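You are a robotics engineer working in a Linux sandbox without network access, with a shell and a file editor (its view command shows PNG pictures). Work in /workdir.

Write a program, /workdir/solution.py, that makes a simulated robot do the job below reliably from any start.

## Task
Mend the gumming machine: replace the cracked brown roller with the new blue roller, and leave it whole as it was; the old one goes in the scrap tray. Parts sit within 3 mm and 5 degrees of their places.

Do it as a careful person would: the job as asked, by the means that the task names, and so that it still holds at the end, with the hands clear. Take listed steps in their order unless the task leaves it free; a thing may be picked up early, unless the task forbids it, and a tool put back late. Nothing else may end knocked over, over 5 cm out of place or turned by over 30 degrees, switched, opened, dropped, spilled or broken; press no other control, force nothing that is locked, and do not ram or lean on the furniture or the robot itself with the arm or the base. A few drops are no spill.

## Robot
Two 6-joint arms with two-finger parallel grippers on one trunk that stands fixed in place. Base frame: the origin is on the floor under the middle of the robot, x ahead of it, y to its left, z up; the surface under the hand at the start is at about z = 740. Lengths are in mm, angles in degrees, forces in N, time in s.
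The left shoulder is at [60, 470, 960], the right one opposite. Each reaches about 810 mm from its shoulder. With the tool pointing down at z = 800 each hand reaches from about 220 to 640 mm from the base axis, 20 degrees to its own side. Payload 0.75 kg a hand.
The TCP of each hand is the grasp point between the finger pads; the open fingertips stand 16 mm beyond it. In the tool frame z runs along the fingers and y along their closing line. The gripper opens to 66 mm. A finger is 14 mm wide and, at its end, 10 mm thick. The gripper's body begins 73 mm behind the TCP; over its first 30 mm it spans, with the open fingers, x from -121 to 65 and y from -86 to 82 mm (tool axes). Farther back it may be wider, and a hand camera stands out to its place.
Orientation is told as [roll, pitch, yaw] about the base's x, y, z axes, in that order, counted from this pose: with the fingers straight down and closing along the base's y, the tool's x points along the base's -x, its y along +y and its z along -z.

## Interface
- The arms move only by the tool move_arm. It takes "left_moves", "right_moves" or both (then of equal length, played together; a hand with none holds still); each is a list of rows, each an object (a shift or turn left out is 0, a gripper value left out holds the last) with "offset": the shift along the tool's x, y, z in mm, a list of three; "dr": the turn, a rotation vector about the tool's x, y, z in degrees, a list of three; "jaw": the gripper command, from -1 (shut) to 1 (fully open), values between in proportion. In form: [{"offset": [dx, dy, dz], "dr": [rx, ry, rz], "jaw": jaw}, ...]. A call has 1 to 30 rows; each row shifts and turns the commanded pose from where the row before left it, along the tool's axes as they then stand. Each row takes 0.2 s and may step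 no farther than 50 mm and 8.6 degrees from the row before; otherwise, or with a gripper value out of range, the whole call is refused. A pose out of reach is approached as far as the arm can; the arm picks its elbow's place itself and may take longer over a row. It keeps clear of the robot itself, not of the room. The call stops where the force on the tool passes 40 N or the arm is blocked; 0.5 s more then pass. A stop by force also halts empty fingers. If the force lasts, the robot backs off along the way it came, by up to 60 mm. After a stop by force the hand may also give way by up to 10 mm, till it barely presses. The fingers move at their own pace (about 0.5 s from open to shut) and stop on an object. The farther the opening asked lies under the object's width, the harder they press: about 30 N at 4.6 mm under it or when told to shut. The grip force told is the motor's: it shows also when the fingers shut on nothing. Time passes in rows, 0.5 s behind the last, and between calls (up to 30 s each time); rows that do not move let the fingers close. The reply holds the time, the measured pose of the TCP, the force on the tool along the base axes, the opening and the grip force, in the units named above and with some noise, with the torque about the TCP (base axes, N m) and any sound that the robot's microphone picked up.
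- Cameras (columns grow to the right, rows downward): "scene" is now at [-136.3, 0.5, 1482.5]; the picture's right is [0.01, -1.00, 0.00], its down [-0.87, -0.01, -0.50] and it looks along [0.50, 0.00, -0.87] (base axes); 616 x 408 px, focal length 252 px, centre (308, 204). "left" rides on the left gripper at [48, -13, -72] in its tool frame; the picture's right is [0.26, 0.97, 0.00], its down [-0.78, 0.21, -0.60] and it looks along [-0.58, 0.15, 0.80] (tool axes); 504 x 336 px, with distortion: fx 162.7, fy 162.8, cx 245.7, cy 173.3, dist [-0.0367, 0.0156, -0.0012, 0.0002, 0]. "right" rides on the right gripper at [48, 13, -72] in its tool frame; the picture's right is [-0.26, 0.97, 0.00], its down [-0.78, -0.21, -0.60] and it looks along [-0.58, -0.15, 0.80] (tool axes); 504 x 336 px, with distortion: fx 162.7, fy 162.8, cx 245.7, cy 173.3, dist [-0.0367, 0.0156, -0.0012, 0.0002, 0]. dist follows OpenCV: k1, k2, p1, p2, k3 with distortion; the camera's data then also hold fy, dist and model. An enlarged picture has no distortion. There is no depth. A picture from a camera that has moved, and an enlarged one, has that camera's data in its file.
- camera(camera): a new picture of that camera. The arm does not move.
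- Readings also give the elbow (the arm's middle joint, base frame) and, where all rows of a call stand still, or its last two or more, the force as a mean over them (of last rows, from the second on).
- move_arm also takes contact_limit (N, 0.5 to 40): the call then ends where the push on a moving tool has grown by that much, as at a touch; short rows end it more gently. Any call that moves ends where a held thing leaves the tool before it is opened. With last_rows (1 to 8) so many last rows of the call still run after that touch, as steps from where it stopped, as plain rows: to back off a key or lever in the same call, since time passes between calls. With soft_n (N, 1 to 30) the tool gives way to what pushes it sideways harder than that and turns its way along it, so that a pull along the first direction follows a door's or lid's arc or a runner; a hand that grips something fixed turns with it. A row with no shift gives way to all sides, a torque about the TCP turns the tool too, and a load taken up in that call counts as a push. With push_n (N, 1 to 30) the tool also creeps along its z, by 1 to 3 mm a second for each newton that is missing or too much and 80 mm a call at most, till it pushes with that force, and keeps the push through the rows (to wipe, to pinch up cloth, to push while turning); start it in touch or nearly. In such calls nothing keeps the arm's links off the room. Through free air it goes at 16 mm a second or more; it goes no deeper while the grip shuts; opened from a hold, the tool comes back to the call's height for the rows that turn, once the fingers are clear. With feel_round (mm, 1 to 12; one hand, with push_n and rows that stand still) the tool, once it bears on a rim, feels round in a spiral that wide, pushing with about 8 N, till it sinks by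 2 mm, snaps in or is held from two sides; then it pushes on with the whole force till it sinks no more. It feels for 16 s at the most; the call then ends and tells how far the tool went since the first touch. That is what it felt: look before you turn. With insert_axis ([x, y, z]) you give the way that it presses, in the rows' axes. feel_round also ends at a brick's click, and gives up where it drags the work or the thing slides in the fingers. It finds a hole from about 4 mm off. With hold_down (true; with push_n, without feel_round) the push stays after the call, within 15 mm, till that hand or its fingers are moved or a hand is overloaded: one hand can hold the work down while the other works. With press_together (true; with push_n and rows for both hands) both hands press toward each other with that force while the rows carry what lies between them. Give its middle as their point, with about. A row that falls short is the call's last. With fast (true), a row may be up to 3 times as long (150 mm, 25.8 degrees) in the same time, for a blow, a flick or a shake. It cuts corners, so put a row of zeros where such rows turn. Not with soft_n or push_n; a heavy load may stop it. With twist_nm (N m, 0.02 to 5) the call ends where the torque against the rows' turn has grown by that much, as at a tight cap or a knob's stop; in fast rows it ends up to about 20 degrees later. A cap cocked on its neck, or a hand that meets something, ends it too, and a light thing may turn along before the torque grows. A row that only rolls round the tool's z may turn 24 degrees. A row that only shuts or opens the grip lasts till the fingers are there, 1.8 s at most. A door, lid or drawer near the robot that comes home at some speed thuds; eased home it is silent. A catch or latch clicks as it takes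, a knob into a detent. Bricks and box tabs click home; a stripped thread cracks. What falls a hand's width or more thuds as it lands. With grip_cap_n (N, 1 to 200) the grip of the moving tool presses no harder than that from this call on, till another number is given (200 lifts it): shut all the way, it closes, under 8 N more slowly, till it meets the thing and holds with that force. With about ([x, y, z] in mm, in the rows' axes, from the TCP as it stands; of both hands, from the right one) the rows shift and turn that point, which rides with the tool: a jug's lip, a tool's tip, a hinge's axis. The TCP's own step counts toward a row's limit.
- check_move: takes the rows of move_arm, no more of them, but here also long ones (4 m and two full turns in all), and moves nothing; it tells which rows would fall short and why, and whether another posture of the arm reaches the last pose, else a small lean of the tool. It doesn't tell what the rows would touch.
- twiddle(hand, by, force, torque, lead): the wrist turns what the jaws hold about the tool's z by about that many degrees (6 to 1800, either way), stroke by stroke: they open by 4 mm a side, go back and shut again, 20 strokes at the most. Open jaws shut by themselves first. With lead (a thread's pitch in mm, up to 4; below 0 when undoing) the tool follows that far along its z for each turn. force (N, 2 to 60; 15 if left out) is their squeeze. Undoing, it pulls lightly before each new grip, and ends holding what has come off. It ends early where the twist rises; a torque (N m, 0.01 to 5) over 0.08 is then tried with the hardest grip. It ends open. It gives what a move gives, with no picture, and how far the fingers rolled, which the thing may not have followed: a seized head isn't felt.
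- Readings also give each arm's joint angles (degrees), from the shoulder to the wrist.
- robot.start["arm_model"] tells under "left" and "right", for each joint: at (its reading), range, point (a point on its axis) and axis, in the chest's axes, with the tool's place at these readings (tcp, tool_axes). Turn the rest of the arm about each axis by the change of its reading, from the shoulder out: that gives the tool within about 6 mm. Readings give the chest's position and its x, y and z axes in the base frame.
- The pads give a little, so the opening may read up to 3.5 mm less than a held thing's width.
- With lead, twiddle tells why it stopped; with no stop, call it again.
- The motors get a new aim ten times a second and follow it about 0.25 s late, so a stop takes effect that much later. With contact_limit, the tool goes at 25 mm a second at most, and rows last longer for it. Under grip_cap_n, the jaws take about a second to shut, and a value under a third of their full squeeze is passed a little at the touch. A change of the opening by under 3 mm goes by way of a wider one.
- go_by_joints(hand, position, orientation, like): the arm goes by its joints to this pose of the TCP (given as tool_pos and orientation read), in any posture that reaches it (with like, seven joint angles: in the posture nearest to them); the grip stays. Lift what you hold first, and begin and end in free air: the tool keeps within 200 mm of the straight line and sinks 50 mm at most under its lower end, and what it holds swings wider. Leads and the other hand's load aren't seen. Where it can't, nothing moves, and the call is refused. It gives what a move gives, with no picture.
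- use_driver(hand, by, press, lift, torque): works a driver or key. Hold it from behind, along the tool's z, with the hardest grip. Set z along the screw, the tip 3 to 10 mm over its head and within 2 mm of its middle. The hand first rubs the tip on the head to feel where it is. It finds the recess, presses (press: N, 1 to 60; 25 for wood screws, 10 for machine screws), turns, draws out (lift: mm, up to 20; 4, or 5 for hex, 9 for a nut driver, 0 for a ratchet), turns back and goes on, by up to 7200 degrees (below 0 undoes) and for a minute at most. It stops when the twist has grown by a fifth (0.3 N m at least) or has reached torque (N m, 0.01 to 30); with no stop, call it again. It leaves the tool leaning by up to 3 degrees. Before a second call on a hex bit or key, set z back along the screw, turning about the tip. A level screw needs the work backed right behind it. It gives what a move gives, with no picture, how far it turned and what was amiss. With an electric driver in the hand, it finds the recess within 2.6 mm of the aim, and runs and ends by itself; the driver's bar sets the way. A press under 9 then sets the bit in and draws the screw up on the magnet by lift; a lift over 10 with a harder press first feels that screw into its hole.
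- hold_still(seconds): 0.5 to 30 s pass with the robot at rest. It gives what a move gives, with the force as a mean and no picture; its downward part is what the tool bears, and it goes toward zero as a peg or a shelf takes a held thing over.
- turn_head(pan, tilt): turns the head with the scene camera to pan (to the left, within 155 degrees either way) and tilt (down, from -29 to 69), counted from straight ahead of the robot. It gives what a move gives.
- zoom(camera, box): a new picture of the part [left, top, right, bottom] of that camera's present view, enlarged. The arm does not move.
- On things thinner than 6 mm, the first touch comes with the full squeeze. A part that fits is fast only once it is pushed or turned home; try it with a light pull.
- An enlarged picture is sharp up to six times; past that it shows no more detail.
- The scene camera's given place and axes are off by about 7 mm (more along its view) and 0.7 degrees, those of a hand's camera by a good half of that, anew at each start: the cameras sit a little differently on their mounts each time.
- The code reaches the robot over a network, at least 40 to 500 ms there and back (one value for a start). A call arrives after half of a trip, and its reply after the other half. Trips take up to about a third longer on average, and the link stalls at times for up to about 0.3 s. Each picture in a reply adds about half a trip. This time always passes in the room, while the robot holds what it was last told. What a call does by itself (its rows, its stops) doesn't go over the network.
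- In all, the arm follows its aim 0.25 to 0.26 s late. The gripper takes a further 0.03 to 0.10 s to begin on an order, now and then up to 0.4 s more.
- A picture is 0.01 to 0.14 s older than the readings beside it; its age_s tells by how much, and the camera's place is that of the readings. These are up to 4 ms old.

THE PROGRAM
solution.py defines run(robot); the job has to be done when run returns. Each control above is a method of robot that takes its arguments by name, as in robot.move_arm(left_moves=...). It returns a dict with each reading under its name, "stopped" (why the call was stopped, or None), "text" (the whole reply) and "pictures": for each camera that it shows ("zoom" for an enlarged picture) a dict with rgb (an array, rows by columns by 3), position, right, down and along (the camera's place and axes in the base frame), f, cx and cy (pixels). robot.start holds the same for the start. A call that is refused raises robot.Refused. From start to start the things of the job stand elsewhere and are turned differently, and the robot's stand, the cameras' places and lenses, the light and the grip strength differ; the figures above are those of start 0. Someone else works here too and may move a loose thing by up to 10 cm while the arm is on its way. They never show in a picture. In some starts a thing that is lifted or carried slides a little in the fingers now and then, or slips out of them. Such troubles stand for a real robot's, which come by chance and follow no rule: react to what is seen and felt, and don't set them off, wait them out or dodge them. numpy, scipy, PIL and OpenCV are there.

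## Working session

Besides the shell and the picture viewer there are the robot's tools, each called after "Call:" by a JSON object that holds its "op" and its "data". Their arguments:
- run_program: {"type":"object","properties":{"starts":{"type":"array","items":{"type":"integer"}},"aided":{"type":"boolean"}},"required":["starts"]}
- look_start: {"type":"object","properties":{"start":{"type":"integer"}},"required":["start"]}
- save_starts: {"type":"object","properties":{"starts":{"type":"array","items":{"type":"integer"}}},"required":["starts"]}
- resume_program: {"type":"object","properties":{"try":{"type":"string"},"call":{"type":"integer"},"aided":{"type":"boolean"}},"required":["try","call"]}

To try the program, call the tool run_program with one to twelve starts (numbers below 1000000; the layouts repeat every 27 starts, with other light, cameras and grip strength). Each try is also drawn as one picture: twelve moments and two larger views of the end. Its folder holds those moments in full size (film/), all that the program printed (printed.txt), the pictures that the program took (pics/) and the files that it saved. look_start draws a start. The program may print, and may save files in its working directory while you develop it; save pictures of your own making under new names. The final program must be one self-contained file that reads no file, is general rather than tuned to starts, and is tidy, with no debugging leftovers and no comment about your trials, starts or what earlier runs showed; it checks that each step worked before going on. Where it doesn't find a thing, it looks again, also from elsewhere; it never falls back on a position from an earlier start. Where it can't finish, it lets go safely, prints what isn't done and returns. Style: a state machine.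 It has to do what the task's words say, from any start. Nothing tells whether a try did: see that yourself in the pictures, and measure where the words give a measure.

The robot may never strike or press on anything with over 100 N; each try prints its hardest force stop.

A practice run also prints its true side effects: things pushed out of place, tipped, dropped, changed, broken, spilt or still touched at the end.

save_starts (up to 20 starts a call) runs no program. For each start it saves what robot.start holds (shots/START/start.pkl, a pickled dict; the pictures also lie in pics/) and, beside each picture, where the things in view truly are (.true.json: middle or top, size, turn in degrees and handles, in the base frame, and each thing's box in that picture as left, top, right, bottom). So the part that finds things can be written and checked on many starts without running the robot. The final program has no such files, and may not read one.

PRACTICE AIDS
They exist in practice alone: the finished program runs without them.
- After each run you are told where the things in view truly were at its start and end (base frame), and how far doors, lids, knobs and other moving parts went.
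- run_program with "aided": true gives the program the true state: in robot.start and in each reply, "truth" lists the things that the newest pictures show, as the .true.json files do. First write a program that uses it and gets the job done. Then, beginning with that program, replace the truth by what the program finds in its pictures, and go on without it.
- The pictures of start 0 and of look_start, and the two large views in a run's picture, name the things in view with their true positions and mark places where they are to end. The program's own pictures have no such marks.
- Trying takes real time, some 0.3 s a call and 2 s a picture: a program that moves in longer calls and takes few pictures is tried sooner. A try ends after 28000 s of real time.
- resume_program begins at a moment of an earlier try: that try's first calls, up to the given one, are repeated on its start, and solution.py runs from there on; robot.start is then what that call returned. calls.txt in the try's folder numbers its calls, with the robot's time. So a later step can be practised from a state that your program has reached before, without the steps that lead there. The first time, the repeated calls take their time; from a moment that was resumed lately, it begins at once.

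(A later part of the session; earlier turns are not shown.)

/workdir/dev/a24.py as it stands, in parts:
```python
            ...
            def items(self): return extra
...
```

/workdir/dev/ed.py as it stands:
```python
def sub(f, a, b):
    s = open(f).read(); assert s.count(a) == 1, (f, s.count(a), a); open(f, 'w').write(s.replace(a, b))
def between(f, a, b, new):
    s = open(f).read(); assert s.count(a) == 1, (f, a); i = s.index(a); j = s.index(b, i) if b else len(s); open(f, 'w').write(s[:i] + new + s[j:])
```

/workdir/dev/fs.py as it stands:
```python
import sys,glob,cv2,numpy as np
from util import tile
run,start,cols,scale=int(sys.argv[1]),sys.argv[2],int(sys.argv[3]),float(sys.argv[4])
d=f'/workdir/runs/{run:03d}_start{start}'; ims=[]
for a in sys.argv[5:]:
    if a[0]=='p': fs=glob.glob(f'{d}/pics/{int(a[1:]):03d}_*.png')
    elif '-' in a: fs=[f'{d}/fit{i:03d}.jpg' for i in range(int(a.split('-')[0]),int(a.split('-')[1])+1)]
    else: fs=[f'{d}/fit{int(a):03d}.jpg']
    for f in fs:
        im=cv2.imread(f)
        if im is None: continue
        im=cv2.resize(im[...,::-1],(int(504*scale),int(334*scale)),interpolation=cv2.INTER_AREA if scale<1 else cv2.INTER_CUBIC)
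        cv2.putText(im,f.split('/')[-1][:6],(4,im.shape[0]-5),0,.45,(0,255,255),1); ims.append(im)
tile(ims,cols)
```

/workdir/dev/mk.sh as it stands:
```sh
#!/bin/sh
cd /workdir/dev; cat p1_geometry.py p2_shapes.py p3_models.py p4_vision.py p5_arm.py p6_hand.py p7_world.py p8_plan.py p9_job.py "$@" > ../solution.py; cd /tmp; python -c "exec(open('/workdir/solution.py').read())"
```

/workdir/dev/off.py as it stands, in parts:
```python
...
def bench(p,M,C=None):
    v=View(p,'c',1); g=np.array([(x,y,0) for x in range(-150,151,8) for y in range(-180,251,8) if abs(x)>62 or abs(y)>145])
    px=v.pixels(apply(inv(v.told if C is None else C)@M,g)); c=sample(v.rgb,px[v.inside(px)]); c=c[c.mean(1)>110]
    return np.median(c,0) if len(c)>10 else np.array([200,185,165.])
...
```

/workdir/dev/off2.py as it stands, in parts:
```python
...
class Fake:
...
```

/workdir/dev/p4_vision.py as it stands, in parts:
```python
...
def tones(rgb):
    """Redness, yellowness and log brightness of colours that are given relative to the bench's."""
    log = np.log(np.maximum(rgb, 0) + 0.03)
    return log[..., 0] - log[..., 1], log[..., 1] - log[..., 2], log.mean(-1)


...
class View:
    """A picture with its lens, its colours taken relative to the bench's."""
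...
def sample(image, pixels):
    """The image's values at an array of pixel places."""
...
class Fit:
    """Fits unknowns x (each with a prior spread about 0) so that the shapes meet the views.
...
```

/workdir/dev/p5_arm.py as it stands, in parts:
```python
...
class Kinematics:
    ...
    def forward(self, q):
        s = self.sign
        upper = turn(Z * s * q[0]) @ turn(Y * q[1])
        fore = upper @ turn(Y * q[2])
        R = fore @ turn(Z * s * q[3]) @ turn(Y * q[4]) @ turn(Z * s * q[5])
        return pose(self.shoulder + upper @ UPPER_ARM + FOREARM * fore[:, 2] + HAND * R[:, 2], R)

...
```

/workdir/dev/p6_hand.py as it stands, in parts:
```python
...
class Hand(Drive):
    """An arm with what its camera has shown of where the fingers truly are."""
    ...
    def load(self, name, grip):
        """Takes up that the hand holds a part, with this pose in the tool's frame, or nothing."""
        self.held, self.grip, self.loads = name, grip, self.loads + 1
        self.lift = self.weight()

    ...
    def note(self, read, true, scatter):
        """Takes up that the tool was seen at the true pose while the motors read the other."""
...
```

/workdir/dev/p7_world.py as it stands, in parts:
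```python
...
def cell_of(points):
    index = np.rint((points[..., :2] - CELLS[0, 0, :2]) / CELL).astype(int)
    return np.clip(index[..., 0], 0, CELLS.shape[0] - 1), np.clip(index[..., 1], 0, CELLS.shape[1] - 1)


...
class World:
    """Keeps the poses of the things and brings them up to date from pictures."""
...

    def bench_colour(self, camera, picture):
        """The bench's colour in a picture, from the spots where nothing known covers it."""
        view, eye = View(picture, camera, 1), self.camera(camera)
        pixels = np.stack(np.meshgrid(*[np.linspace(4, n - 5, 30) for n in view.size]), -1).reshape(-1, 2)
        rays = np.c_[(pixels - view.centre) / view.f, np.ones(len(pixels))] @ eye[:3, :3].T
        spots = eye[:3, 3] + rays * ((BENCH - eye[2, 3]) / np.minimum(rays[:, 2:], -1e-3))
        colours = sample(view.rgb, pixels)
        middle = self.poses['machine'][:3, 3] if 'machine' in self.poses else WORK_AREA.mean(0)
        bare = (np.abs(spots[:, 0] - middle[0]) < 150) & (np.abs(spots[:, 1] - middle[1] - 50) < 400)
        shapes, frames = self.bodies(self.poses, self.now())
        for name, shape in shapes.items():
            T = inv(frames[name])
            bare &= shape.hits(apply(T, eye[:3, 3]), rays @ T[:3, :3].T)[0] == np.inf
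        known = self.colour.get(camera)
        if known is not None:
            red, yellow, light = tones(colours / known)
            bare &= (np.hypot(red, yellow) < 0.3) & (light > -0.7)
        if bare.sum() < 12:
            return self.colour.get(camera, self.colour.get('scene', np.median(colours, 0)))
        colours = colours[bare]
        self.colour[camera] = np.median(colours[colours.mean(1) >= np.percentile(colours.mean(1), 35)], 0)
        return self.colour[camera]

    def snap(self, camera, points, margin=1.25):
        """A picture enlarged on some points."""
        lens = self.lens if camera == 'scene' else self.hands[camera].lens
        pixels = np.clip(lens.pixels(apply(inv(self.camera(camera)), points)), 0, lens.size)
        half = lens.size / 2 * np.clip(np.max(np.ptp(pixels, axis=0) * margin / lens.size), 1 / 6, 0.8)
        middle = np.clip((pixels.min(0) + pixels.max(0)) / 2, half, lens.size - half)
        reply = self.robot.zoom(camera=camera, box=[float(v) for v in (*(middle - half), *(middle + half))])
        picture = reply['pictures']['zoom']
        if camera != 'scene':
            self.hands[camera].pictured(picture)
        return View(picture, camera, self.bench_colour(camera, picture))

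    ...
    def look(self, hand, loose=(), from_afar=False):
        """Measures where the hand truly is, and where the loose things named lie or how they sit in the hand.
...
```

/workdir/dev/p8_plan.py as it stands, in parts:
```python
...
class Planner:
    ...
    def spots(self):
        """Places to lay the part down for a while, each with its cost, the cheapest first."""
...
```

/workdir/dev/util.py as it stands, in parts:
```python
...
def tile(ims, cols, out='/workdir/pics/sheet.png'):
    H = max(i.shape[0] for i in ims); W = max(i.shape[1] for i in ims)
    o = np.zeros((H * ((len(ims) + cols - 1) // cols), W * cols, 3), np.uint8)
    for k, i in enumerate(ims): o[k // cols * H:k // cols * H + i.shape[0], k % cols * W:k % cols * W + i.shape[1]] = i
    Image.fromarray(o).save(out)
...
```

```bash
cd /workdir/dev; cat ../runs/019_start16/log.txt | cut -c1-220 | head -70; ls ../runs/019_start16
```

```text
0 PREPARE 
6   fit [0] machine sc 0.77 mac0.80/299 bro0.82/46 ste0.39/51 pip0.83/107 lef0.91/38 rig0.80/50 x [-15.6  -1.    5.7  -0.8  -0.    0.4]  1.2s
6 CALIBRATE 
8   fit [1] 1 sc 0.92 10.95/39 -10.94/40 x [ 1.8 -2.7 -2.  -0.1  0.   0.1]  0.3s
9   fit [2] machine sc 0.46 mac0.31/162 bro0.48/5 ste0.39/7 pip0.67/43 lef0.87/29 rig0.73/21 x [ 0.2 -1.5  0.2  1.   0.  -0.1]  1.0s
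9   fit [3] machine sc 0.46 mac0.31/162 bro0.48/5 ste0.40/7 pip0.67/43 lef0.87/29 rig0.73/21 x [ 0.1 -0.8  0.1  0.6  0.  -0.1]  1.1s
9   fit [4] machine sc 0.46 mac0.31/162 bro0.48/5 ste0.39/7 pip0.67/43 lef0.87/29 rig0.73/21 x [ 0.2 -1.5  0.2  1.   0.  -0.1]  1.1s
9   fit [5] machine sc 0.46 mac0.31/162 bro0.48/5 ste0.39/7 pip0.67/43 lef0.87/29 rig0.73/21 x [ 0.1 -0.5  0.1  0.3  0.  -0. ]  1.1s
11   fit [6] 1 sc 0.93 10.95/41 -10.94/42 x [ 1.8 -2.7 -2.1 -0.1  0.   0.1]  0.2s
12   fit [7] machine sc 0.54 mac0.42/161 bro0.56/6 ste0.59/12 pip0.73/43 lef0.79/34 rig0.63/22 x [-0.1 -0.1 -0.3 -0.3 -0.3  0.4]  1.0s
14   fit [8] 1 sc 0.93 10.95/41 -10.94/42 x [ 1.8 -2.7 -2.  -0.1  0.   0.1]  0.2s
15   fit [9] machine sc 0.49 mac0.40/152 bro0.42/6 ste0.43/9 pip0.61/25 lef0.77/32 rig0.71/18 x [-0.6  0.6  0.7 -0.1  0.1  0.1]  1.0s
15   fit [10] machine sc 0.49 mac0.40/152 bro0.44/6 ste0.44/9 pip0.60/25 lef0.77/32 rig0.72/18 x [-0.4  0.4  0.5 -0.1  0.   0.1]  1.1s
15   fit [11] machine sc 0.49 mac0.40/152 bro0.42/6 ste0.43/9 pip0.61/25 lef0.77/32 rig0.71/18 x [-0.6  0.6  0.7 -0.1  0.1  0.1]  1.0s
15   fit [12] machine sc 0.49 mac0.40/152 bro0.44/6 ste0.43/9 pip0.60/25 lef0.77/32 rig0.72/18 x [-0.3  0.2  0.3 -0.  -0.   0. ]  1.0s
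16 SETBACK the left camera doesn't make out its fingers and the machine
16 RECOVER 
18 PREPARE 
20 CALIBRATE 
22   fit [13] 1 sc 0.93 10.95/41 -10.94/42 x [ 1.8 -2.7 -2.  -0.1  0.   0.1]  0.2s
23   fit [14] machine sc 0.45 mac0.31/153 bro0.43/5 ste0.36/8 pip0.65/36 lef0.76/31 rig0.74/20 x [-0.1  0.1  0.3  0.   0.2 -0. ]  1.0s
23   fit [15] machine sc 0.44 mac0.30/153 bro0.43/5 ste0.36/8 pip0.65/36 lef0.77/31 rig0.74/20 x [-0.1  0.   0.2  0.   0.2 -0. ]  1.0s
23   fit [16] machine sc 0.45 mac0.30/153 bro0.43/5 ste0.36/8 pip0.65/36 lef0.76/31 rig0.74/20 x [-0.1  0.1  0.3  0.   0.2 -0. ]  1.1s
23   fit [17] machine sc 0.45 mac0.30/153 bro0.44/5 ste0.37/8 pip0.65/36 lef0.78/31 rig0.74/20 x [-0.   0.   0.2  0.   0.1 -0. ]  1.1s
25   fit [18] 1 sc 0.93 10.95/41 -10.94/42 x [ 1.8 -2.7 -2.1 -0.1  0.   0.1]  0.2s
26   fit [19] machine sc 0.53 mac0.43/159 bro0.54/6 ste0.53/11 pip0.68/43 lef0.80/34 rig0.65/22 x [-0.1 -0.2 -0.2 -0.1  0.   0.3]  1.0s
28   fit [20] 1 sc 0.93 10.95/41 -10.94/42 x [ 1.8 -2.7 -2.  -0.1  0.   0.1]  0.2s
29   fit [21] machine sc 0.49 mac0.40/155 bro0.43/7 ste0.41/8 pip0.57/26 lef0.77/33 rig0.71/18 x [-0.2  0.6  0.3  0.1  0.1 -0.1]  1.0s
29   fit [22] machine sc 0.48 mac0.39/155 bro0.46/7 ste0.43/8 pip0.57/26 lef0.77/33 rig0.71/18 x [-0.2  0.4  0.2  0.1  0.  -0.1]  1.0s
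29   fit [23] machine sc 0.49 mac0.40/155 bro0.46/7 ste0.40/8 pip0.57/26 lef0.77/33 rig0.71/18 x [-0.2  0.6  0.3  0.1  0.1 -0.1]  1.0s
29   fit [24] machine sc 0.48 mac0.39/155 bro0.46/7 ste0.43/8 pip0.57/26 lef0.77/33 rig0.72/18 x [-0.1  0.3  0.2  0.   0.  -0. ]  0.9s
30 SETBACK the left camera doesn't make out its fingers and the machine
30 RECOVER 
32 PREPARE 
34 CALIBRATE 
36   fit [25] 1 sc 0.93 10.95/41 -10.94/42 x [ 1.8 -2.7 -2.  -0.1  0.   0.1]  0.2s
37   fit [26] machine sc 0.43 mac0.27/154 bro0.51/5 ste0.38/8 pip0.64/36 lef0.79/31 rig0.74/20 x [-0.1 -0.1  0.2 -0.1  0.1 -0.1]  1.0s
37   fit [27] machine sc 0.42 mac0.26/154 bro0.48/5 ste0.37/8 pip0.64/36 lef0.78/31 rig0.74/20 x [-0.  -0.1  0.2 -0.1  0.1 -0.1]  1.0s
37   fit [28] machine sc 0.43 mac0.27/154 bro0.51/5 ste0.38/8 pip0.64/36 lef0.79/31 rig0.74/20 x [-0.1 -0.1  0.2 -0.1  0.1 -0.1]  1.0s
37   fit [29] machine sc 0.43 mac0.26/153 bro0.52/5 ste0.37/8 pip0.65/36 lef0.78/31 rig0.74/20 x [-0.  -0.   0.2 -0.1  0.1 -0.1]  1.0s
39   fit [30] 1 sc 0.93 10.95/41 -10.94/42 x [ 1.8 -2.7 -2.1 -0.1  0.   0.1]  0.2s
40   fit [31] machine sc 0.49 mac0.36/161 bro0.54/6 ste0.54/11 pip0.69/43 lef0.79/35 rig0.63/22 x [ 0.  -0.1 -0.4  0.1  0.   0.3]  1.2s
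40   fit [32] machine sc 0.50 mac0.36/161 bro0.54/6 ste0.54/11 pip0.70/43 lef0.79/35 rig0.63/22 x [ 0.  -0.1 -0.3  0.1  0.   0.3]  1.1s
40   fit [33] machine sc 0.50 mac0.36/161 bro0.54/6 ste0.54/11 pip0.69/43 lef0.79/35 rig0.63/22 x [ 0.  -0.1 -0.4  0.1  0.   0.3]  1.0s
40   fit [34] machine sc 0.50 mac0.36/161 bro0.53/6 ste0.53/11 pip0.70/43 lef0.79/35 rig0.63/22 x [-0.  -0.1 -0.2  0.1  0.   0.2]  1.2s
42   fit [35] 1 sc 0.93 10.95/41 -10.94/42 x [ 1.8 -2.7 -2.  -0.1  0.   0.1]  0.2s
43   fit [36] machine sc 0.42 mac0.28/154 bro0.38/6 ste0.41/8 pip0.63/26 lef0.77/33 rig0.70/18 x [-0.   0.4  0.1  0.1 -0.   0. ]  1.1s
43   fit [37] machine sc 0.42 mac0.28/154 bro0.37/6 ste0.40/8 pip0.62/25 lef0.77/33 rig0.70/18 x [-0.   0.3  0.1  0.1 -0.   0. ]  1.1s
43   fit [38] machine sc 0.42 mac0.28/154 bro0.38/6 ste0.41/8 pip0.63/26 lef0.77/33 rig0.70/18 x [-0.   0.4  0.1  0.1 -0.   0. ]  1.1s
43   fit [39] machine sc 0.41 mac0.28/154 bro0.38/6 ste0.40/8 pip0.62/25 lef0.77/33 rig0.70/18 x [-0.   0.2  0.1  0.1 -0.   0. ]  1.1s
44 SETBACK the left camera doesn't make out its fingers and the machine
44 RECOVER 
46 PREPARE 
48 CALIBRATE 
50   fit [40] 1 sc 0.93 10.95/41 -10.94/42 x [ 1.8 -2.7 -2.  -0.1  0.   0.1]  0.2s
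51   fit [41] machine sc 0.42 mac0.26/155 bro0.39/5 ste0.42/8 pip0.65/37 lef0.77/31 rig0.72/20 x [-0.1 -0.   0.1 -0.   0.1 -0. ]  1.3s
51   fit [42] machine sc 0.42 mac0.26/155 bro0.40/5 ste0.40/8 pip0.64/37 lef0.77/31 rig0.72/20 x [-0.  -0.   0.1 -0.   0.1 -0. ]  1.1s
51   fit [43] machine sc 0.42 mac0.26/155 bro0.40/5 ste0.42/8 pip0.64/37 lef0.77/31 rig0.72/20 x [-0.1 -0.   0.1 -0.   0.1 -0. ]  1.4s
51   fit [44] machine sc 0.42 mac0.26/155 bro0.38/5 ste0.41/8 pip0.65/37 lef0.78/31 rig0.72/20 x [-0.  -0.   0.1 -0.   0.1 -0. ]  1.3s
53   fit [45] 1 sc 0.92 10.95/41 -10.94/42 x [ 1.8 -2.7 -2.1 -0.1  0.   0.1]  0.2s
54   fit [46] machine sc 0.46 mac0.31/160 bro0.51/6 ste0.57/11 pip0.68/43 lef0.80/33 rig0.62/22 x [-0.  -0.2 -0.4  0.1  0.1  0.2]  1.1s
54   fit [47] machine sc 0.47 mac0.32/160 bro0.51/6 ste0.57/11 pip0.68/43 lef0.80/33 rig0.63/22 x [-0.  -0.2 -0.4  0.   0.1  0.1]  1.1s
54   fit [48] machine sc 0.47 mac0.31/160 bro0.51/6 ste0.57/11 pip0.68/43 lef0.80/33 rig0.62/22 x [-0.  -0.2 -0.4  0.1  0.1  0.2]  1.1s
54   fit [49] machine sc 0.47 mac0.32/160 bro0.51/6 ste0.56/11 pip0.68/43 lef0.79/33 rig0.63/22 x [-0.  -0.1 -0.3  0.   0.1  0.1]  1.2s
56   fit [50] 1 sc 0.93 10.95/41 -10.94/42 x [ 1.8 -2.7 -2.  -0.1  0.   0.1]  0.2s
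57   fit [51] machine sc 0.43 mac0.30/155 bro0.38/7 ste0.38/8 pip0.64/26 lef0.78/33 rig0.72/18 x [-0.1  0.2  0.2 -0.   0.   0. ]  1.1s
57   fit [52] machine sc 0.43 mac0.29/154 bro0.37/7 ste0.38/8 pip0.64/26 lef0.78/33 rig0.72/18 x [-0.1  0.2  0.2 -0.   0.  -0. ]  1.1s
57   fit [53] machine sc 0.43 mac0.30/155 bro0.38/7 ste0.38/8 pip0.64/26 lef0.78/33 rig0.72/18 x [-0.1  0.2  0.2 -0.   0.   0. ]  1.2s
57   fit [54] machine sc 0.43 mac0.30/154 bro0.37/7 ste0.37/8 pip0.64/26 lef0.78/33 rig0.72/18 x [-0.1  0.2  0.1 -0.   0.  -0. ]  1.2s
58 SETBACK the left camera doesn't make out its fingers and the machine
calls.txt
film
film.png
fit000.jpg
fit001.jpg
fit002.jpg
fit003.jpg
fit004.jpg
fit005.jpg
fit006.jpg
fit007.jpg
fit008.jpg
fit009.jpg
fit010.jpg
fit011.jpg
fit012.jpg
fit013.jpg
fit014.jpg
fit015.jpg
fit016.jpg
fit017.jpg
fit018.jpg
fit019.jpg
fit020.jpg
fit021.jpg
fit022.jpg
fit023.jpg
fit024.jpg
fit025.jpg
fit026.jpg
fit027.jpg
fit028.jpg
fit029.jpg
fit030.jpg
fit031.jpg
fit032.jpg
fit033.jpg
fit034.jpg
fit035.jpg
fit036.jpg
fit037.jpg
fit038.jpg
fit039.jpg
fit040.jpg
fit041.jpg
fit042.jpg
fit043.jpg
fit044.jpg
fit045.jpg
fit046.jpg
fit047.jpg
fit048.jpg
fit049.jpg
fit050.jpg
fit051.jpg
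fit052.jpg
fit053.jpg
fit054.jpg
log.pkl
log.txt
pics
printed.txt
solution.py
```

```bash
cd /workdir/dev; ls ../runs/019_start16/pics | head -12; python fs.py 19 16 2 1.3 2 7 p3 p5; cat util.py | head -30
```

```text
000_left.json
000_left.png
000_right.json
000_right.png
000_scene.json
000_scene.png
005_scene.json
005_scene.png
006_zoom.json
006_zoom.png
007_zoom.json
007_zoom.png
import json, glob, numpy as np, cv2
from PIL import Image
def rundir(n, start=None):
    g = sorted(glob.glob(f'/workdir/runs/{n:03d}_*'))
    return g[0]
def load(n, i, name='*'):
    f = glob.glob(f'{rundir(n)}/pics/{i:03d}_{name}.png')[0]
    d = json.load(open(f[:-4] + '.json'))
    d = {k: (np.array(v) if isinstance(v, list) else v) for k, v in d.items()}
    d['rgb'] = np.array(Image.open(f).convert('RGB'))
    return d
def tile(ims, cols, out='/workdir/pics/sheet.png'):
    H = max(i.shape[0] for i in ims); W = max(i.shape[1] for i in ims)
    o = np.zeros((H * ((len(ims) + cols - 1) // cols), W * cols, 3), np.uint8)
    for k, i in enumerate(ims): o[k // cols * H:k // cols * H + i.shape[0], k % cols * W:k % cols * W + i.shape[1]] = i
    Image.fromarray(o).save(out)
def pics(run, start):
    d = glob.glob(f'/workdir/runs/{run:03d}_start{start}')[0]
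    out = []
    for f in sorted(glob.glob(d + '/pics/*.png'), key=lambda f: int(f.split('/')[-1].split('_')[0])):
        p = {k: (np.array(v) if isinstance(v, list) else v) for k, v in json.load(open(f[:-4] + '.json')).items()}
        p['rgb'] = np.array(Image.open(f).convert('RGB')); p['file'] = f.split('/')[-1][:-4]
        out.append(p)
    return out
def truth(start):
    return {x['name']: x for x in json.load(open(f'/workdir/shots/{start % 27}/pics/000_scene.true.json'))['things']}
def draw(fit, k=0, up=1.0):
    n = 0
    for e in fit.sets:
        if e.view is fit.views[k]: break
```

View /workdir/pics/sheet.png

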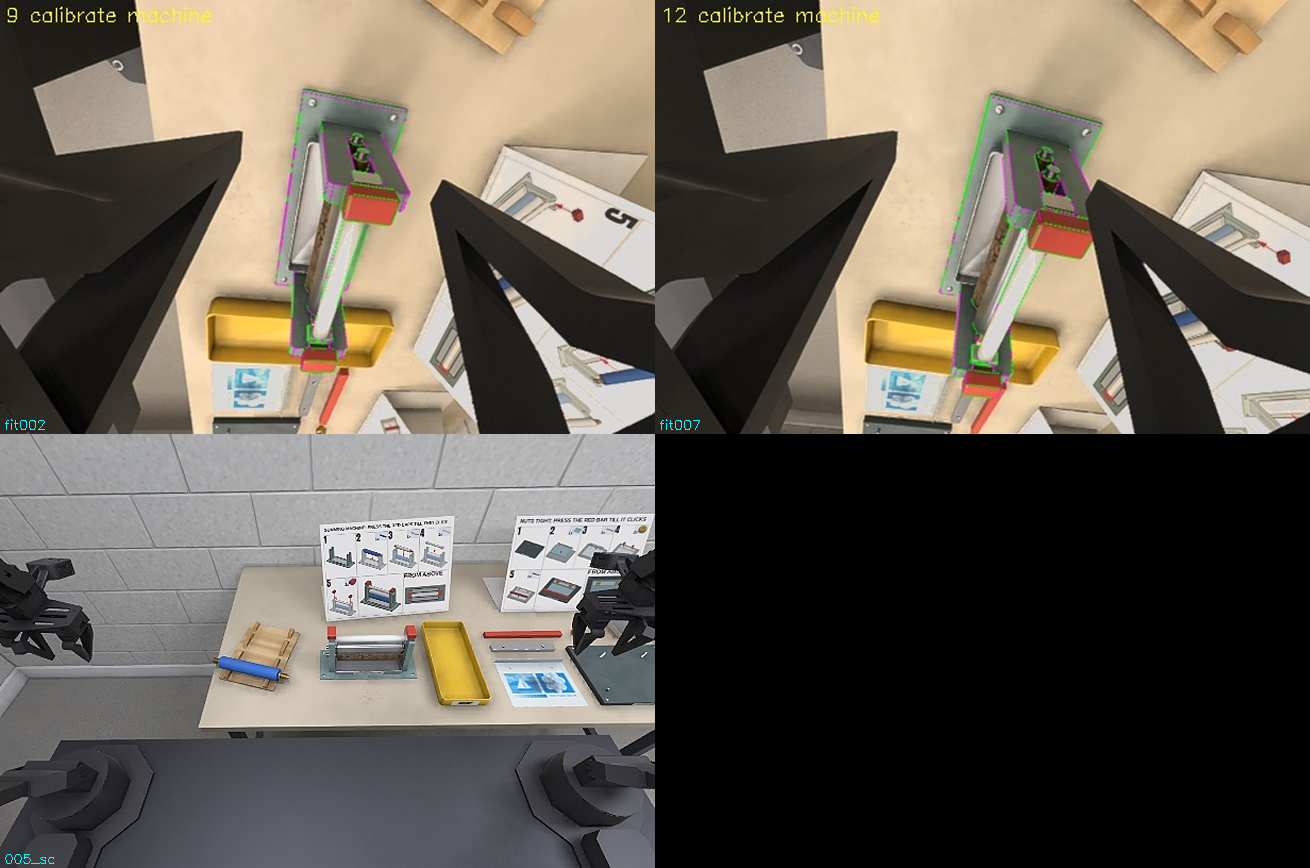

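```bash
cd /workdir/dev; cat off2.py; cat a36.py; sed -n 30,60p util.py
```

```text
import sys,pickle,glob,numpy as np,cv2
from util import *
for f in ('p1_geometry','p2_shapes','p3_models','p4_vision','p5_arm','p6_hand','p7_world','p8_plan'): exec(open(f'/workdir/dev/{f}.py').read(),globals())
np.set_printoptions(precision=1,suppress=True,linewidth=200)
class Fake:
    def __init__(s,start): s.start=pickle.load(open(f'/workdir/shots/{start%27}/start.pkl','rb')); s.queue=[]
    def zoom(s,**k): return {'pictures':{'zoom':s.queue.pop(0)}}
def world_of(run,start):
    "World with machine found, from the first pictures of a run"
    P=pics(run,start); r=Fake(start); hands={s:Hand(r,s) for s in ('left','right')}
    for h in hands.values(): h.read=pose((240,-h.sign*470,1060),POINTING_DOWN)
    W=World(r,hands); i=[k for k,p in enumerate(P) if 'scene' in p['file']][-1]
    W.lens=View(P[i],'scene',1); r.queue=P[i+1:i+3]
    assert W.find_machine()
    return W,P
def view_of(W,p,cam='scene'): return View(p,cam,W.bench_colour(cam,p))
exec(open('off2.py').read())
import re,time
def pic_at(run,s,n):
    L=pickle.load(open(f'/workdir/runs/{run:03d}_start{s}/log.pkl','rb'))['log']
    return L, sum(x[0] in('zoom','camera') for x in L[:n])
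ims=[]
for s,n,name,guess in ((0,54,'left cap',flat(-149,-311,12,-10)),(2,447,'left cap',None),(5,579,'right cap',None),(2,449,'left cap',flat(123.6,116.7,12,0)),(5,581,'right cap',flat(109,-139.6,12,0)),(4,55,'left cap',flat(0,180,12,0))):
    P=pics(18,s); r=Fake(s); hands={k:Hand(r,k) for k in ('left','right')}
    for h in hands.values(): h.read=pose((240,-h.sign*470,1060),POINTING_DOWN)
    W=World(r,hands); W.lens=View(P[3],'scene',1); r.queue=P[4:8]; assert W.find_machine()
    L,k=pic_at(18,s,n); v=view_of(W,P[2+k]); del W.poses[name]
    if guess is None:
        W.poses[name]=W.seat(name); f=W.fit([v],{name:(0.3,1,0.5,0,0,0)},rough=False); print(s,'down',f.support,f.x); ims.append(draw(f))
    else:
        best=None
        for T in W.stances(name,W.poses['machine']@guess,W.camera('scene')):
            W.poses[name]=T; fs=[W.fit([v],{name:GUESS_SPREADS['cap']},seed=i) for i in range(2)]; f=max(fs,key=lambda f:f.score)
            print(s,(inv(W.poses['machine'])@f.frames[name])[:3,3],T[2,:3],['%.2f'%f.support[name] for f in fs],'%d'%f.count[name]); del W.poses[name]
            if best is None or f.score>best.score: best=f
        ims.append(draw(best))
tile([cv2.resize(i,(520,345)) for i in ims],3)
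        if e.view is fit.views[k]: break
        n += len(e.pixel)
    v = fit.views[k]
    im = np.clip(v.rgb * [200, 185, 165], 0, 255).astype(np.uint8)
    im = cv2.resize(im, None, fx=up, fy=up, interpolation=cv2.INTER_CUBIC)
    if not fit.sets or e.view is not v: return im
    for i, (p, r) in enumerate(zip(e.pixel, e.run)):
        good = fit.quality[n + i] > .12 and abs(fit.miss[n + i]) < 1.5
        c = (0, 255, 0) if good else (0, 120, 255) if e.hidden[i] else (255, 0, 255)
        a, b = ((p + .5 - .25 * r) * up - .5) * 16, ((p + .5 + .25 * r) * up - .5) * 16
        cv2.line(im, tuple(a.astype(int)), tuple(b.astype(int)), c, 1, cv2.LINE_AA, 4)
    return im
```

```bash
cd /workdir/dev; cat > off3.py <<'EOF'
exec(open('/workdir/dev/off2.py').read())
import copy
def load_run(run,s):
    D=pickle.load(open(f'/workdir/runs/{run:03d}_start{s}/log.pkl','rb'))
    fs=sorted(glob.glob(f'/workdir/runs/{run:03d}_start{s}/pics/*.png'),key=lambda f:int(f.split('/')[-1].split('_')[0]))
    def pic(k):
        f=fs[3+k]
        p={a:(np.array(v) if isinstance(v,list) else v) for a,v in json.load(open(f[:-4]+'.json')).items()}
        p['rgb']=np.array(Image.open(f).convert('RGB')); p['file']=f.split('/')[-1][:-4]; return p
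    D['pic']=pic; D['s']=s; D['npics']=len(fs)-3
    return D
def restore(D,L):
    r=Fake(D['s']); hands={k:Hand(r,k) for k in ('left','right')}
    for k,h in hands.items():
        vars(h).update(copy.deepcopy(L['hands'][k])); last=h.sightings.pop()
        loads=h.loads; h.loads=last[1]; h.note(h.forward(last[0]),last[2],last[3]-np.diag([0.25]*3+[0.07]*3)**2); h.loads=loads
    W=World(r,hands); W.lens=View(D['pic'](0),'scene',1); W.scene_error=L['scene_error']; W.poses=dict(L['poses']); W.colour=dict(L['colour'])
    r.queue=[D['pic'](k) for k in range(L['pic'],min(L['pic']+2,D['npics']))]
    return W
def last_fits():
    out=[]; init=Fit.__init__
    def f(self,*a,**k): init(self,*a,**k); out.append(self)
    Fit.__init__=f; return out
EOF
cat > a37.py <<'EOF'
exec(open('off3.py').read())
F=last_fits(); np.set_printoptions(precision=2)
for s in (8,9,10,11,13,14,15,16,17,18,19,27):
    D=load_run(19,s); seen=set()
    for L in D['looks']:
        if L['side'] in seen: continue
        seen.add(L['side']); W=restore(D,L); F.clear(); sup=W.look(W.hands[L['side']]); f=max(F,key=lambda f:f.score); e=f.sets[0]
        g=(e.material=='green')&(e.beyond!='green'); c=sample(e.view.rgb,e.pixel[g]-3*e.normal[g]); t=np.array(tones(c))
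        print(s,L['side'][0],'%.2f'%sup['machine'],'bench',W.colour[L['side']].round(),'red',np.percentile(t[0],(15,50,85)),'yel',np.percentile(t[1],(15,50,85)),'light',np.percentile(t[2],(15,50,85)))
EOF
python a37.py
```

```text
8 l 0.73 bench [184. 171. 155.] red [-0.19 -0.17 -0.14] yel [-0.12 -0.09  0.  ] light [-0.79 -0.47 -0.12]
8 r 0.69 bench [170. 162. 144.] red [-0.21 -0.18 -0.15] yel [-0.12 -0.1  -0.03] light [-0.71 -0.4  -0.18]
9 l 0.68 bench [204. 187. 170.] red [-0.2  -0.18 -0.15] yel [-0.12 -0.09 -0.03] light [-0.8  -0.43 -0.19]
9 r 0.63 bench [223. 207. 186.] red [-0.19 -0.16 -0.13] yel [-0.11 -0.08  0.  ] light [-0.8  -0.45 -0.24]
10 l 0.73 bench [196. 179. 153.] red [-0.19 -0.17 -0.15] yel [-0.12 -0.09 -0.02] light [-0.77 -0.45 -0.15]
10 r 0.67 bench [225. 207. 174.] red [-0.19 -0.16 -0.13] yel [-0.11 -0.09 -0.01] light [-0.75 -0.4  -0.22]
11 l 0.55 bench [209. 195. 174.] red [-0.16 -0.15 -0.07] yel [-0.11 -0.09 -0.02] light [-0.76 -0.25 -0.17]
11 r 0.56 bench [251. 233. 208.] red [-0.15 -0.14 -0.11] yel [-0.1  -0.08 -0.01] light [-0.63 -0.33 -0.22]
13 l 0.72 bench [192. 176. 144.] red [-0.2  -0.17 -0.13] yel [-0.13 -0.1  -0.03] light [-0.78 -0.28 -0.18]
13 r 0.75 bench [164. 155. 133.] red [-0.2  -0.17 -0.15] yel [-0.11 -0.09 -0.01] light [-0.64 -0.33 -0.19]
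14 l 0.68 bench [166. 156. 135.] red [-0.2  -0.17 -0.12] yel [-0.09 -0.07 -0.02] light [-0.88 -0.29 -0.18]
14 r 0.74 bench [172. 161. 133.] red [-0.2  -0.18 -0.14] yel [-0.14 -0.11 -0.02] light [-0.66 -0.33 -0.19]
15 l 0.63 bench [186. 166. 140.] red [-0.2  -0.19 -0.13] yel [-0.13 -0.12 -0.01] light [-0.79 -0.3  -0.22]
15 r 0.69 bench [198. 181. 157.] red [-0.2  -0.17 -0.15] yel [-0.12 -0.09  0.01] light [-0.83 -0.39 -0.2 ]
16 l 0.31 bench [193. 195. 196.] red [-0.14 -0.12 -0.09] yel [-0.05 -0.03  0.04] light [-0.69 -0.18 -0.09]
17 l 0.67 bench [179. 164. 135.] red [-0.19 -0.17 -0.14] yel [-0.12 -0.09 -0.02] light [-0.83 -0.44 -0.16]
17 r 0.69 bench [200. 173. 136.] red [-0.2  -0.17 -0.14] yel [-0.11 -0.09 -0.01] light [-0.76 -0.41 -0.19]
18 l 0.57 bench [155. 153. 157.] red [-0.17 -0.15 -0.12] yel [-0.01  0.02  0.07] light [-0.83 -0.44 -0.12]
18 r 0.71 bench [158. 153. 138.] red [-0.2  -0.18 -0.15] yel [-0.1  -0.07  0.  ] light [-0.71 -0.5  -0.26]
19 l 0.70 bench [147. 144. 134.] red [-0.18 -0.16 -0.12] yel [-0.1  -0.07 -0.01] light [-0.8  -0.25 -0.13]
19 r 0.65 bench [153. 154. 150.] red [-0.18 -0.16 -0.13] yel [-0.05 -0.03  0.04] light [-0.67 -0.43 -0.19]
27 l 0.69 bench [171. 162. 149.] red [-0.21 -0.2  -0.17] yel [-0.08 -0.07 -0.  ] light [-0.73 -0.34 -0.23]
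27 r 0.74 bench [212. 193. 164.] red [-0.19 -0.17 -0.13] yel [-0.12 -0.09 -0.02] light [-0.78 -0.4  -0.24]
```

```bash
cd /workdir/dev; cat > a38.py <<'EOF'
exec(open('off3.py').read())
F=last_fits(); np.set_printoptions(precision=2)
ims=[]
for s in (8,11,16,18,19):
    D=load_run(19,s); seen=set()
    for L in D['looks']:
        if L['side'] in seen: continue
        seen.add(L['side']); W=restore(D,L); F.clear(); sup=W.look(W.hands[L['side']]); f=max(F,key=lambda f:f.score); e=f.sets[0]
        out=''
        for m in ('green','white','red'):
            g=(e.material==m)&(e.beyond!=m); c=sample(e.view.rgb,e.pixel[g]-3*e.normal[g]); t=np.array(tones(c)); out+=' %s %s'%(m,np.median(t,1))
        print(s,L['side'][0],'%.2f'%sup['machine'],W.colour[L['side']].round(),out)
        if L['side']=='left': ims.append(D['pic'](L['pic'])['rgb'])
tile(ims,3)
EOF
python a38.py
```

```text
8 l 0.73 [184. 171. 155.]  green [-0.17 -0.09 -0.47] white [-0.05 -0.09 -0.02] red [ 0.73  0.04 -0.68]
8 r 0.69 [170. 162. 144.]  green [-0.18 -0.1  -0.4 ] white [-0.05 -0.09 -0.06] red [ 0.82  0.09 -0.56]
11 l 0.55 [209. 195. 174.]  green [-0.15 -0.09 -0.25] white [-0.03 -0.08 -0.01] red [ 0.75  0.07 -0.82]
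11 r 0.56 [251. 233. 208.]  green [-0.14 -0.08 -0.33] white [-0.02 -0.08  0.04] red [ 0.79  0.08 -0.75]
16 l 0.31 [193. 195. 196.]  green [-0.12 -0.03 -0.18] white [-0.   -0.02  0.09] red [ 0.78  0.11 -0.68]
18 l 0.57 [155. 153. 157.]  green [-0.15  0.02 -0.44] white [-0.02  0.02 -0.04] red [ 0.77  0.14 -0.66]
18 r 0.71 [158. 153. 138.]  green [-0.18 -0.07 -0.5 ] white [-0.04 -0.07 -0.05] red [ 0.85  0.12 -0.65]
19 l 0.70 [147. 144. 134.]  green [-0.16 -0.07 -0.25] white [-0.04 -0.07  0.05] red [ 0.79  0.08 -0.72]
19 r 0.65 [153. 154. 150.]  green [-0.16 -0.03 -0.43] white [-0.01 -0.02 -0.05] red [ 0.87  0.16 -0.73]
```

View /workdir/pics/sheet.png

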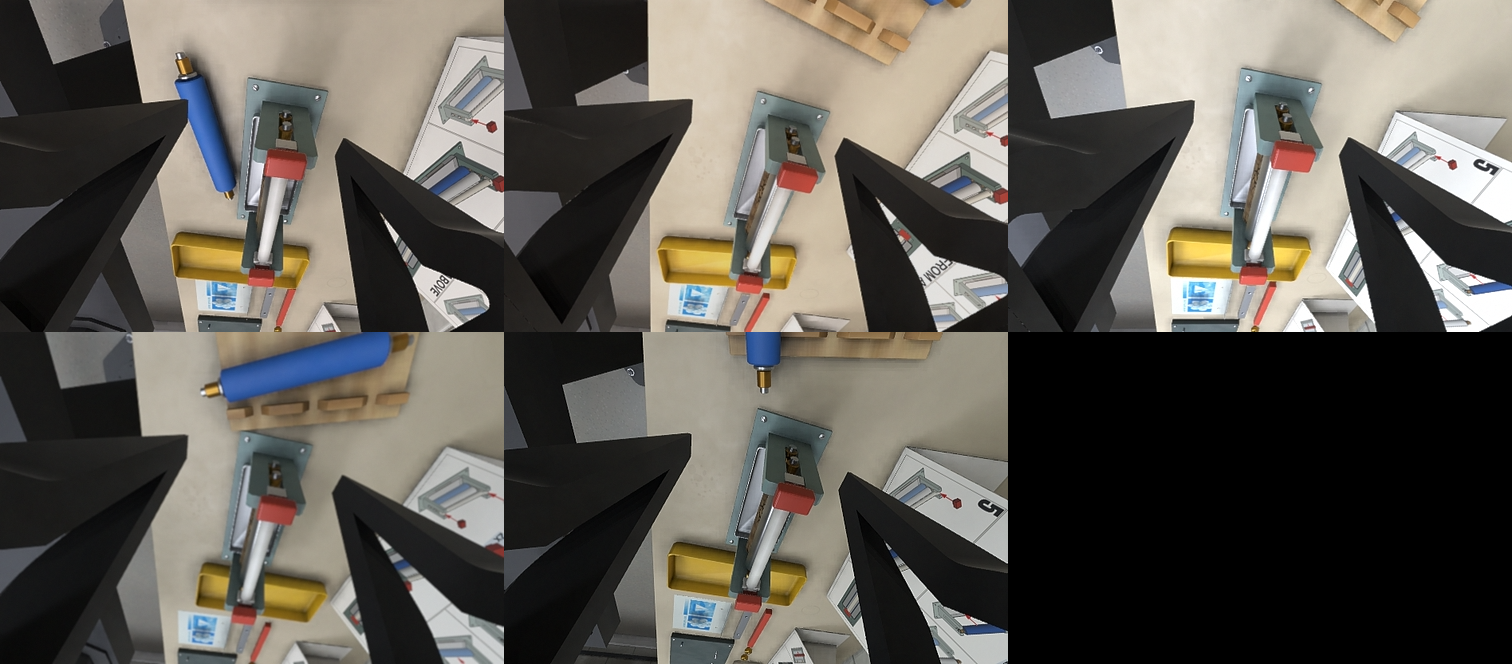

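```bash
cd /workdir/dev; python - <<'EOF'
from ed import *
sub('p7_world.py',"""        bare = (np.abs(spots[:, 0] - middle[0]) < 150) & (np.abs(spots[:, 1] - middle[1] - 50) < 400)
""","""        bare = np.all(np.abs(spots - middle - (-40, 50, 0))[:, :2] < (100, 400), 1)
        if self.bench is not None:
            bare &= (self.bench[cell_of(spots)] > 0) & (self.clutter[cell_of(spots)] == 0)
""")
EOF
cat > a39.py <<'EOF'
exec(open('off3.py').read())
np.set_printoptions(precision=2)
for s in (8,9,10,11,13,14,15,16,17,18,19,27):
    D=load_run(19,s); col={}; out={'left':[],'right':[]}; old={'left':[],'right':[]}
    for i,L in enumerate(D['looks']):
        W=restore(D,L); side=L['side']
        if side in L['colour']: old[side].append(np.diff(np.log(L['colour'][side])))
        W.colour=dict(col,scene=L['colour']['scene'])
        if D['maps'] and L['state']!='calibrate': W.bench,W.clutter=D['maps'][0][1:]
        c=W.bench_colour(side,W.robot.queue[0]); col.update(W.colour); out[side].append(np.r_[np.diff(np.log(c)),c.mean()])
    for side in out:
        if out[side]:
            a=np.array(out[side]); o=np.array(old[side])
            print(s,side[0],'first',a[0],'med',np.median(a,0),'maxdev',np.abs(a-np.median(a,0)).max(0),'old maxdev',np.abs(o-np.median(a[:,:2],0)).max(0))
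EOF
python a39.py
```

```text
8 l first [ -0.05  -0.08 174.15] med [ -0.06  -0.08 166.14] maxdev [ 0.02  0.06 23.27] old maxdev [0.01 0.03]
8 r first [ -0.09  -0.12 151.55] med [ -0.05  -0.1  160.47] maxdev [ 0.04  0.05 36.73] old maxdev [0.01 0.03]
9 l first [ -0.07  -0.07 192.14] med [ -0.08  -0.1  182.94] maxdev [ 0.02  0.03 24.86] old maxdev [0.02 0.02]
9 r first [ -0.09  -0.11 203.14] med [ -0.07  -0.11 203.51] maxdev [ 0.02  0.03 43.74] old maxdev [0.04 0.03]
10 l first [ -0.09  -0.15 183.23] med [ -0.08  -0.15 168.15] maxdev [ 0.01  0.03 43.14] old maxdev [0.01 0.02]
10 r first [ -0.1   -0.16 202.48] med [ -0.1   -0.17 192.52] maxdev [ 0.01  0.03 42.1 ] old maxdev [0.01 0.03]
11 l first [ -0.07  -0.11 194.35] med [ -0.07  -0.12 194.39] maxdev [ 0.03  0.05 71.81] old maxdev [0.03 0.04]
11 r first [ -0.09  -0.11 229.73] med [ -0.09  -0.12 204.04] maxdev [ 0.03  0.03 41.1 ] old maxdev [0.03 0.03]
13 l first [ -0.12  -0.2  169.77] med [ -0.08  -0.2  167.68] maxdev [ 0.04  0.02 13.33] old maxdev [0.01 0.01]
13 r first [ -0.05  -0.16 154.84] med [ -0.05  -0.16 149.06] maxdev [ 0.01  0.03 26.03] old maxdev [0.01 0.02]
14 l first [ -0.07  -0.16 155.01] med [ -0.06  -0.17 148.51] maxdev [ 0.01  0.03 28.92] old maxdev [0.01 0.04]
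14 r first [ -0.14  -0.76 140.28] med [ -0.14  -0.76 140.28] maxdev [0. 0. 0.] old maxdev [0.08 0.61]
15 l first [ -0.15  -0.18 147.19] med [ -0.15  -0.18 147.19] maxdev [0. 0. 0.] old maxdev [0.02 0.03]
15 r first [ -0.15  -0.33 172.17] med [ -0.08  -0.14 185.72] maxdev [ 0.07  0.2  65.84] old maxdev [0.05 0.03]
16 l first [  0.02   0.03 193.97] med [  0.02   0.03 193.71] maxdev [ 0.01  0.01 14.88] old maxdev [0.02 0.04]
17 l first [ -0.08  -0.18 167.78] med [ -0.09  -0.18 170.21] maxdev [ 0.01  0.04 29.46] old maxdev [0.01 0.04]
17 r first [ -0.15  -0.24 172.45] med [ -0.15  -0.24 154.88] maxdev [ 0.01  0.05 39.33] old maxdev [0.01 0.04]
18 l first [ -0.01   0.02 155.63] med [  0.     0.   157.27] maxdev [ 0.01  0.02 21.65] old maxdev [0.02 0.04]
18 r first [ -0.08  -0.13 147.49] med [ -0.03  -0.11 159.69] maxdev [ 0.04  0.02 12.2 ] old maxdev [0.05 0.04]
19 l first [ -0.02  -0.02 141.51] med [ -0.    -0.02 154.19] maxdev [ 0.04  0.1  16.61] old maxdev [0.04 0.1 ]
19 r first [ -0.    -0.1  152.76] med [  0.01  -0.01 153.88] maxdev [ 0.03  0.1  46.23] old maxdev [0.03 0.1 ]
27 l first [ -0.03  -0.04 158.52] med [ -0.02  -0.06 161.33] maxdev [ 0.03  0.06 14.97] old maxdev [0.04 0.03]
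27 r first [ -0.12  -0.16 189.15] med [ -0.09  -0.16 188.97] maxdev [ 0.03  0.04 52.93] old maxdev [0.03 0.05]
```

```bash
cd /workdir/dev; cat > a40.py <<'EOF'
exec(open('off3.py').read())
import inspect
ims=[]
src=open('p7_world.py').read(); i=src.index('    def bench_colour'); j=src.index('    def snap')
import textwrap
code=textwrap.dedent(src[i:j]).replace("    if bare.sum() < 12:","    KEEP[:]=[pixels,bare.copy(),colours]\n    if bare.sum() < 12:")
KEEP=[]; exec(code); World.bench_colour=bench_colour
for s,side in ((16,'left'),(18,'left'),(19,'right'),(14,'right'),(15,'right'),(27,'left')):
    D=load_run(19,s); L=[L for L in D['looks'] if L['side']==side][0]; W=restore(D,L); W.colour={'scene':L['colour']['scene']}
    p=W.robot.queue[0]; c=W.bench_colour(side,p); im=p['rgb'].copy()
    for q in KEEP[0][KEEP[1]]: cv2.circle(im,tuple(q.astype(int)),2,(255,0,255),-1)
    cv2.rectangle(im,(0,0),(40,40),tuple(map(float,c)),-1); ims.append(im); print(s,c,KEEP[1].sum(),L['colour']['scene'])
tile(ims,3)
EOF
python a40.py
```

```text
16 [189.4 193.5 199. ] 131 [180.3 174.5 164.3]
18 [154.9 154.1 157.9] 127 [166.6 162.3 142.9]
19 [158.2 157.9 142.2] 136 [172.2 161.9 141. ]
14 [184.7 161.   75.2] 140 [177.2 164.3 134.2]
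15 [208.1 179.7 128.7] 136 [197.  193.4 174.1]
27 [163.3 159.2 153. ] 172 [212.  200.3 177.9]
```

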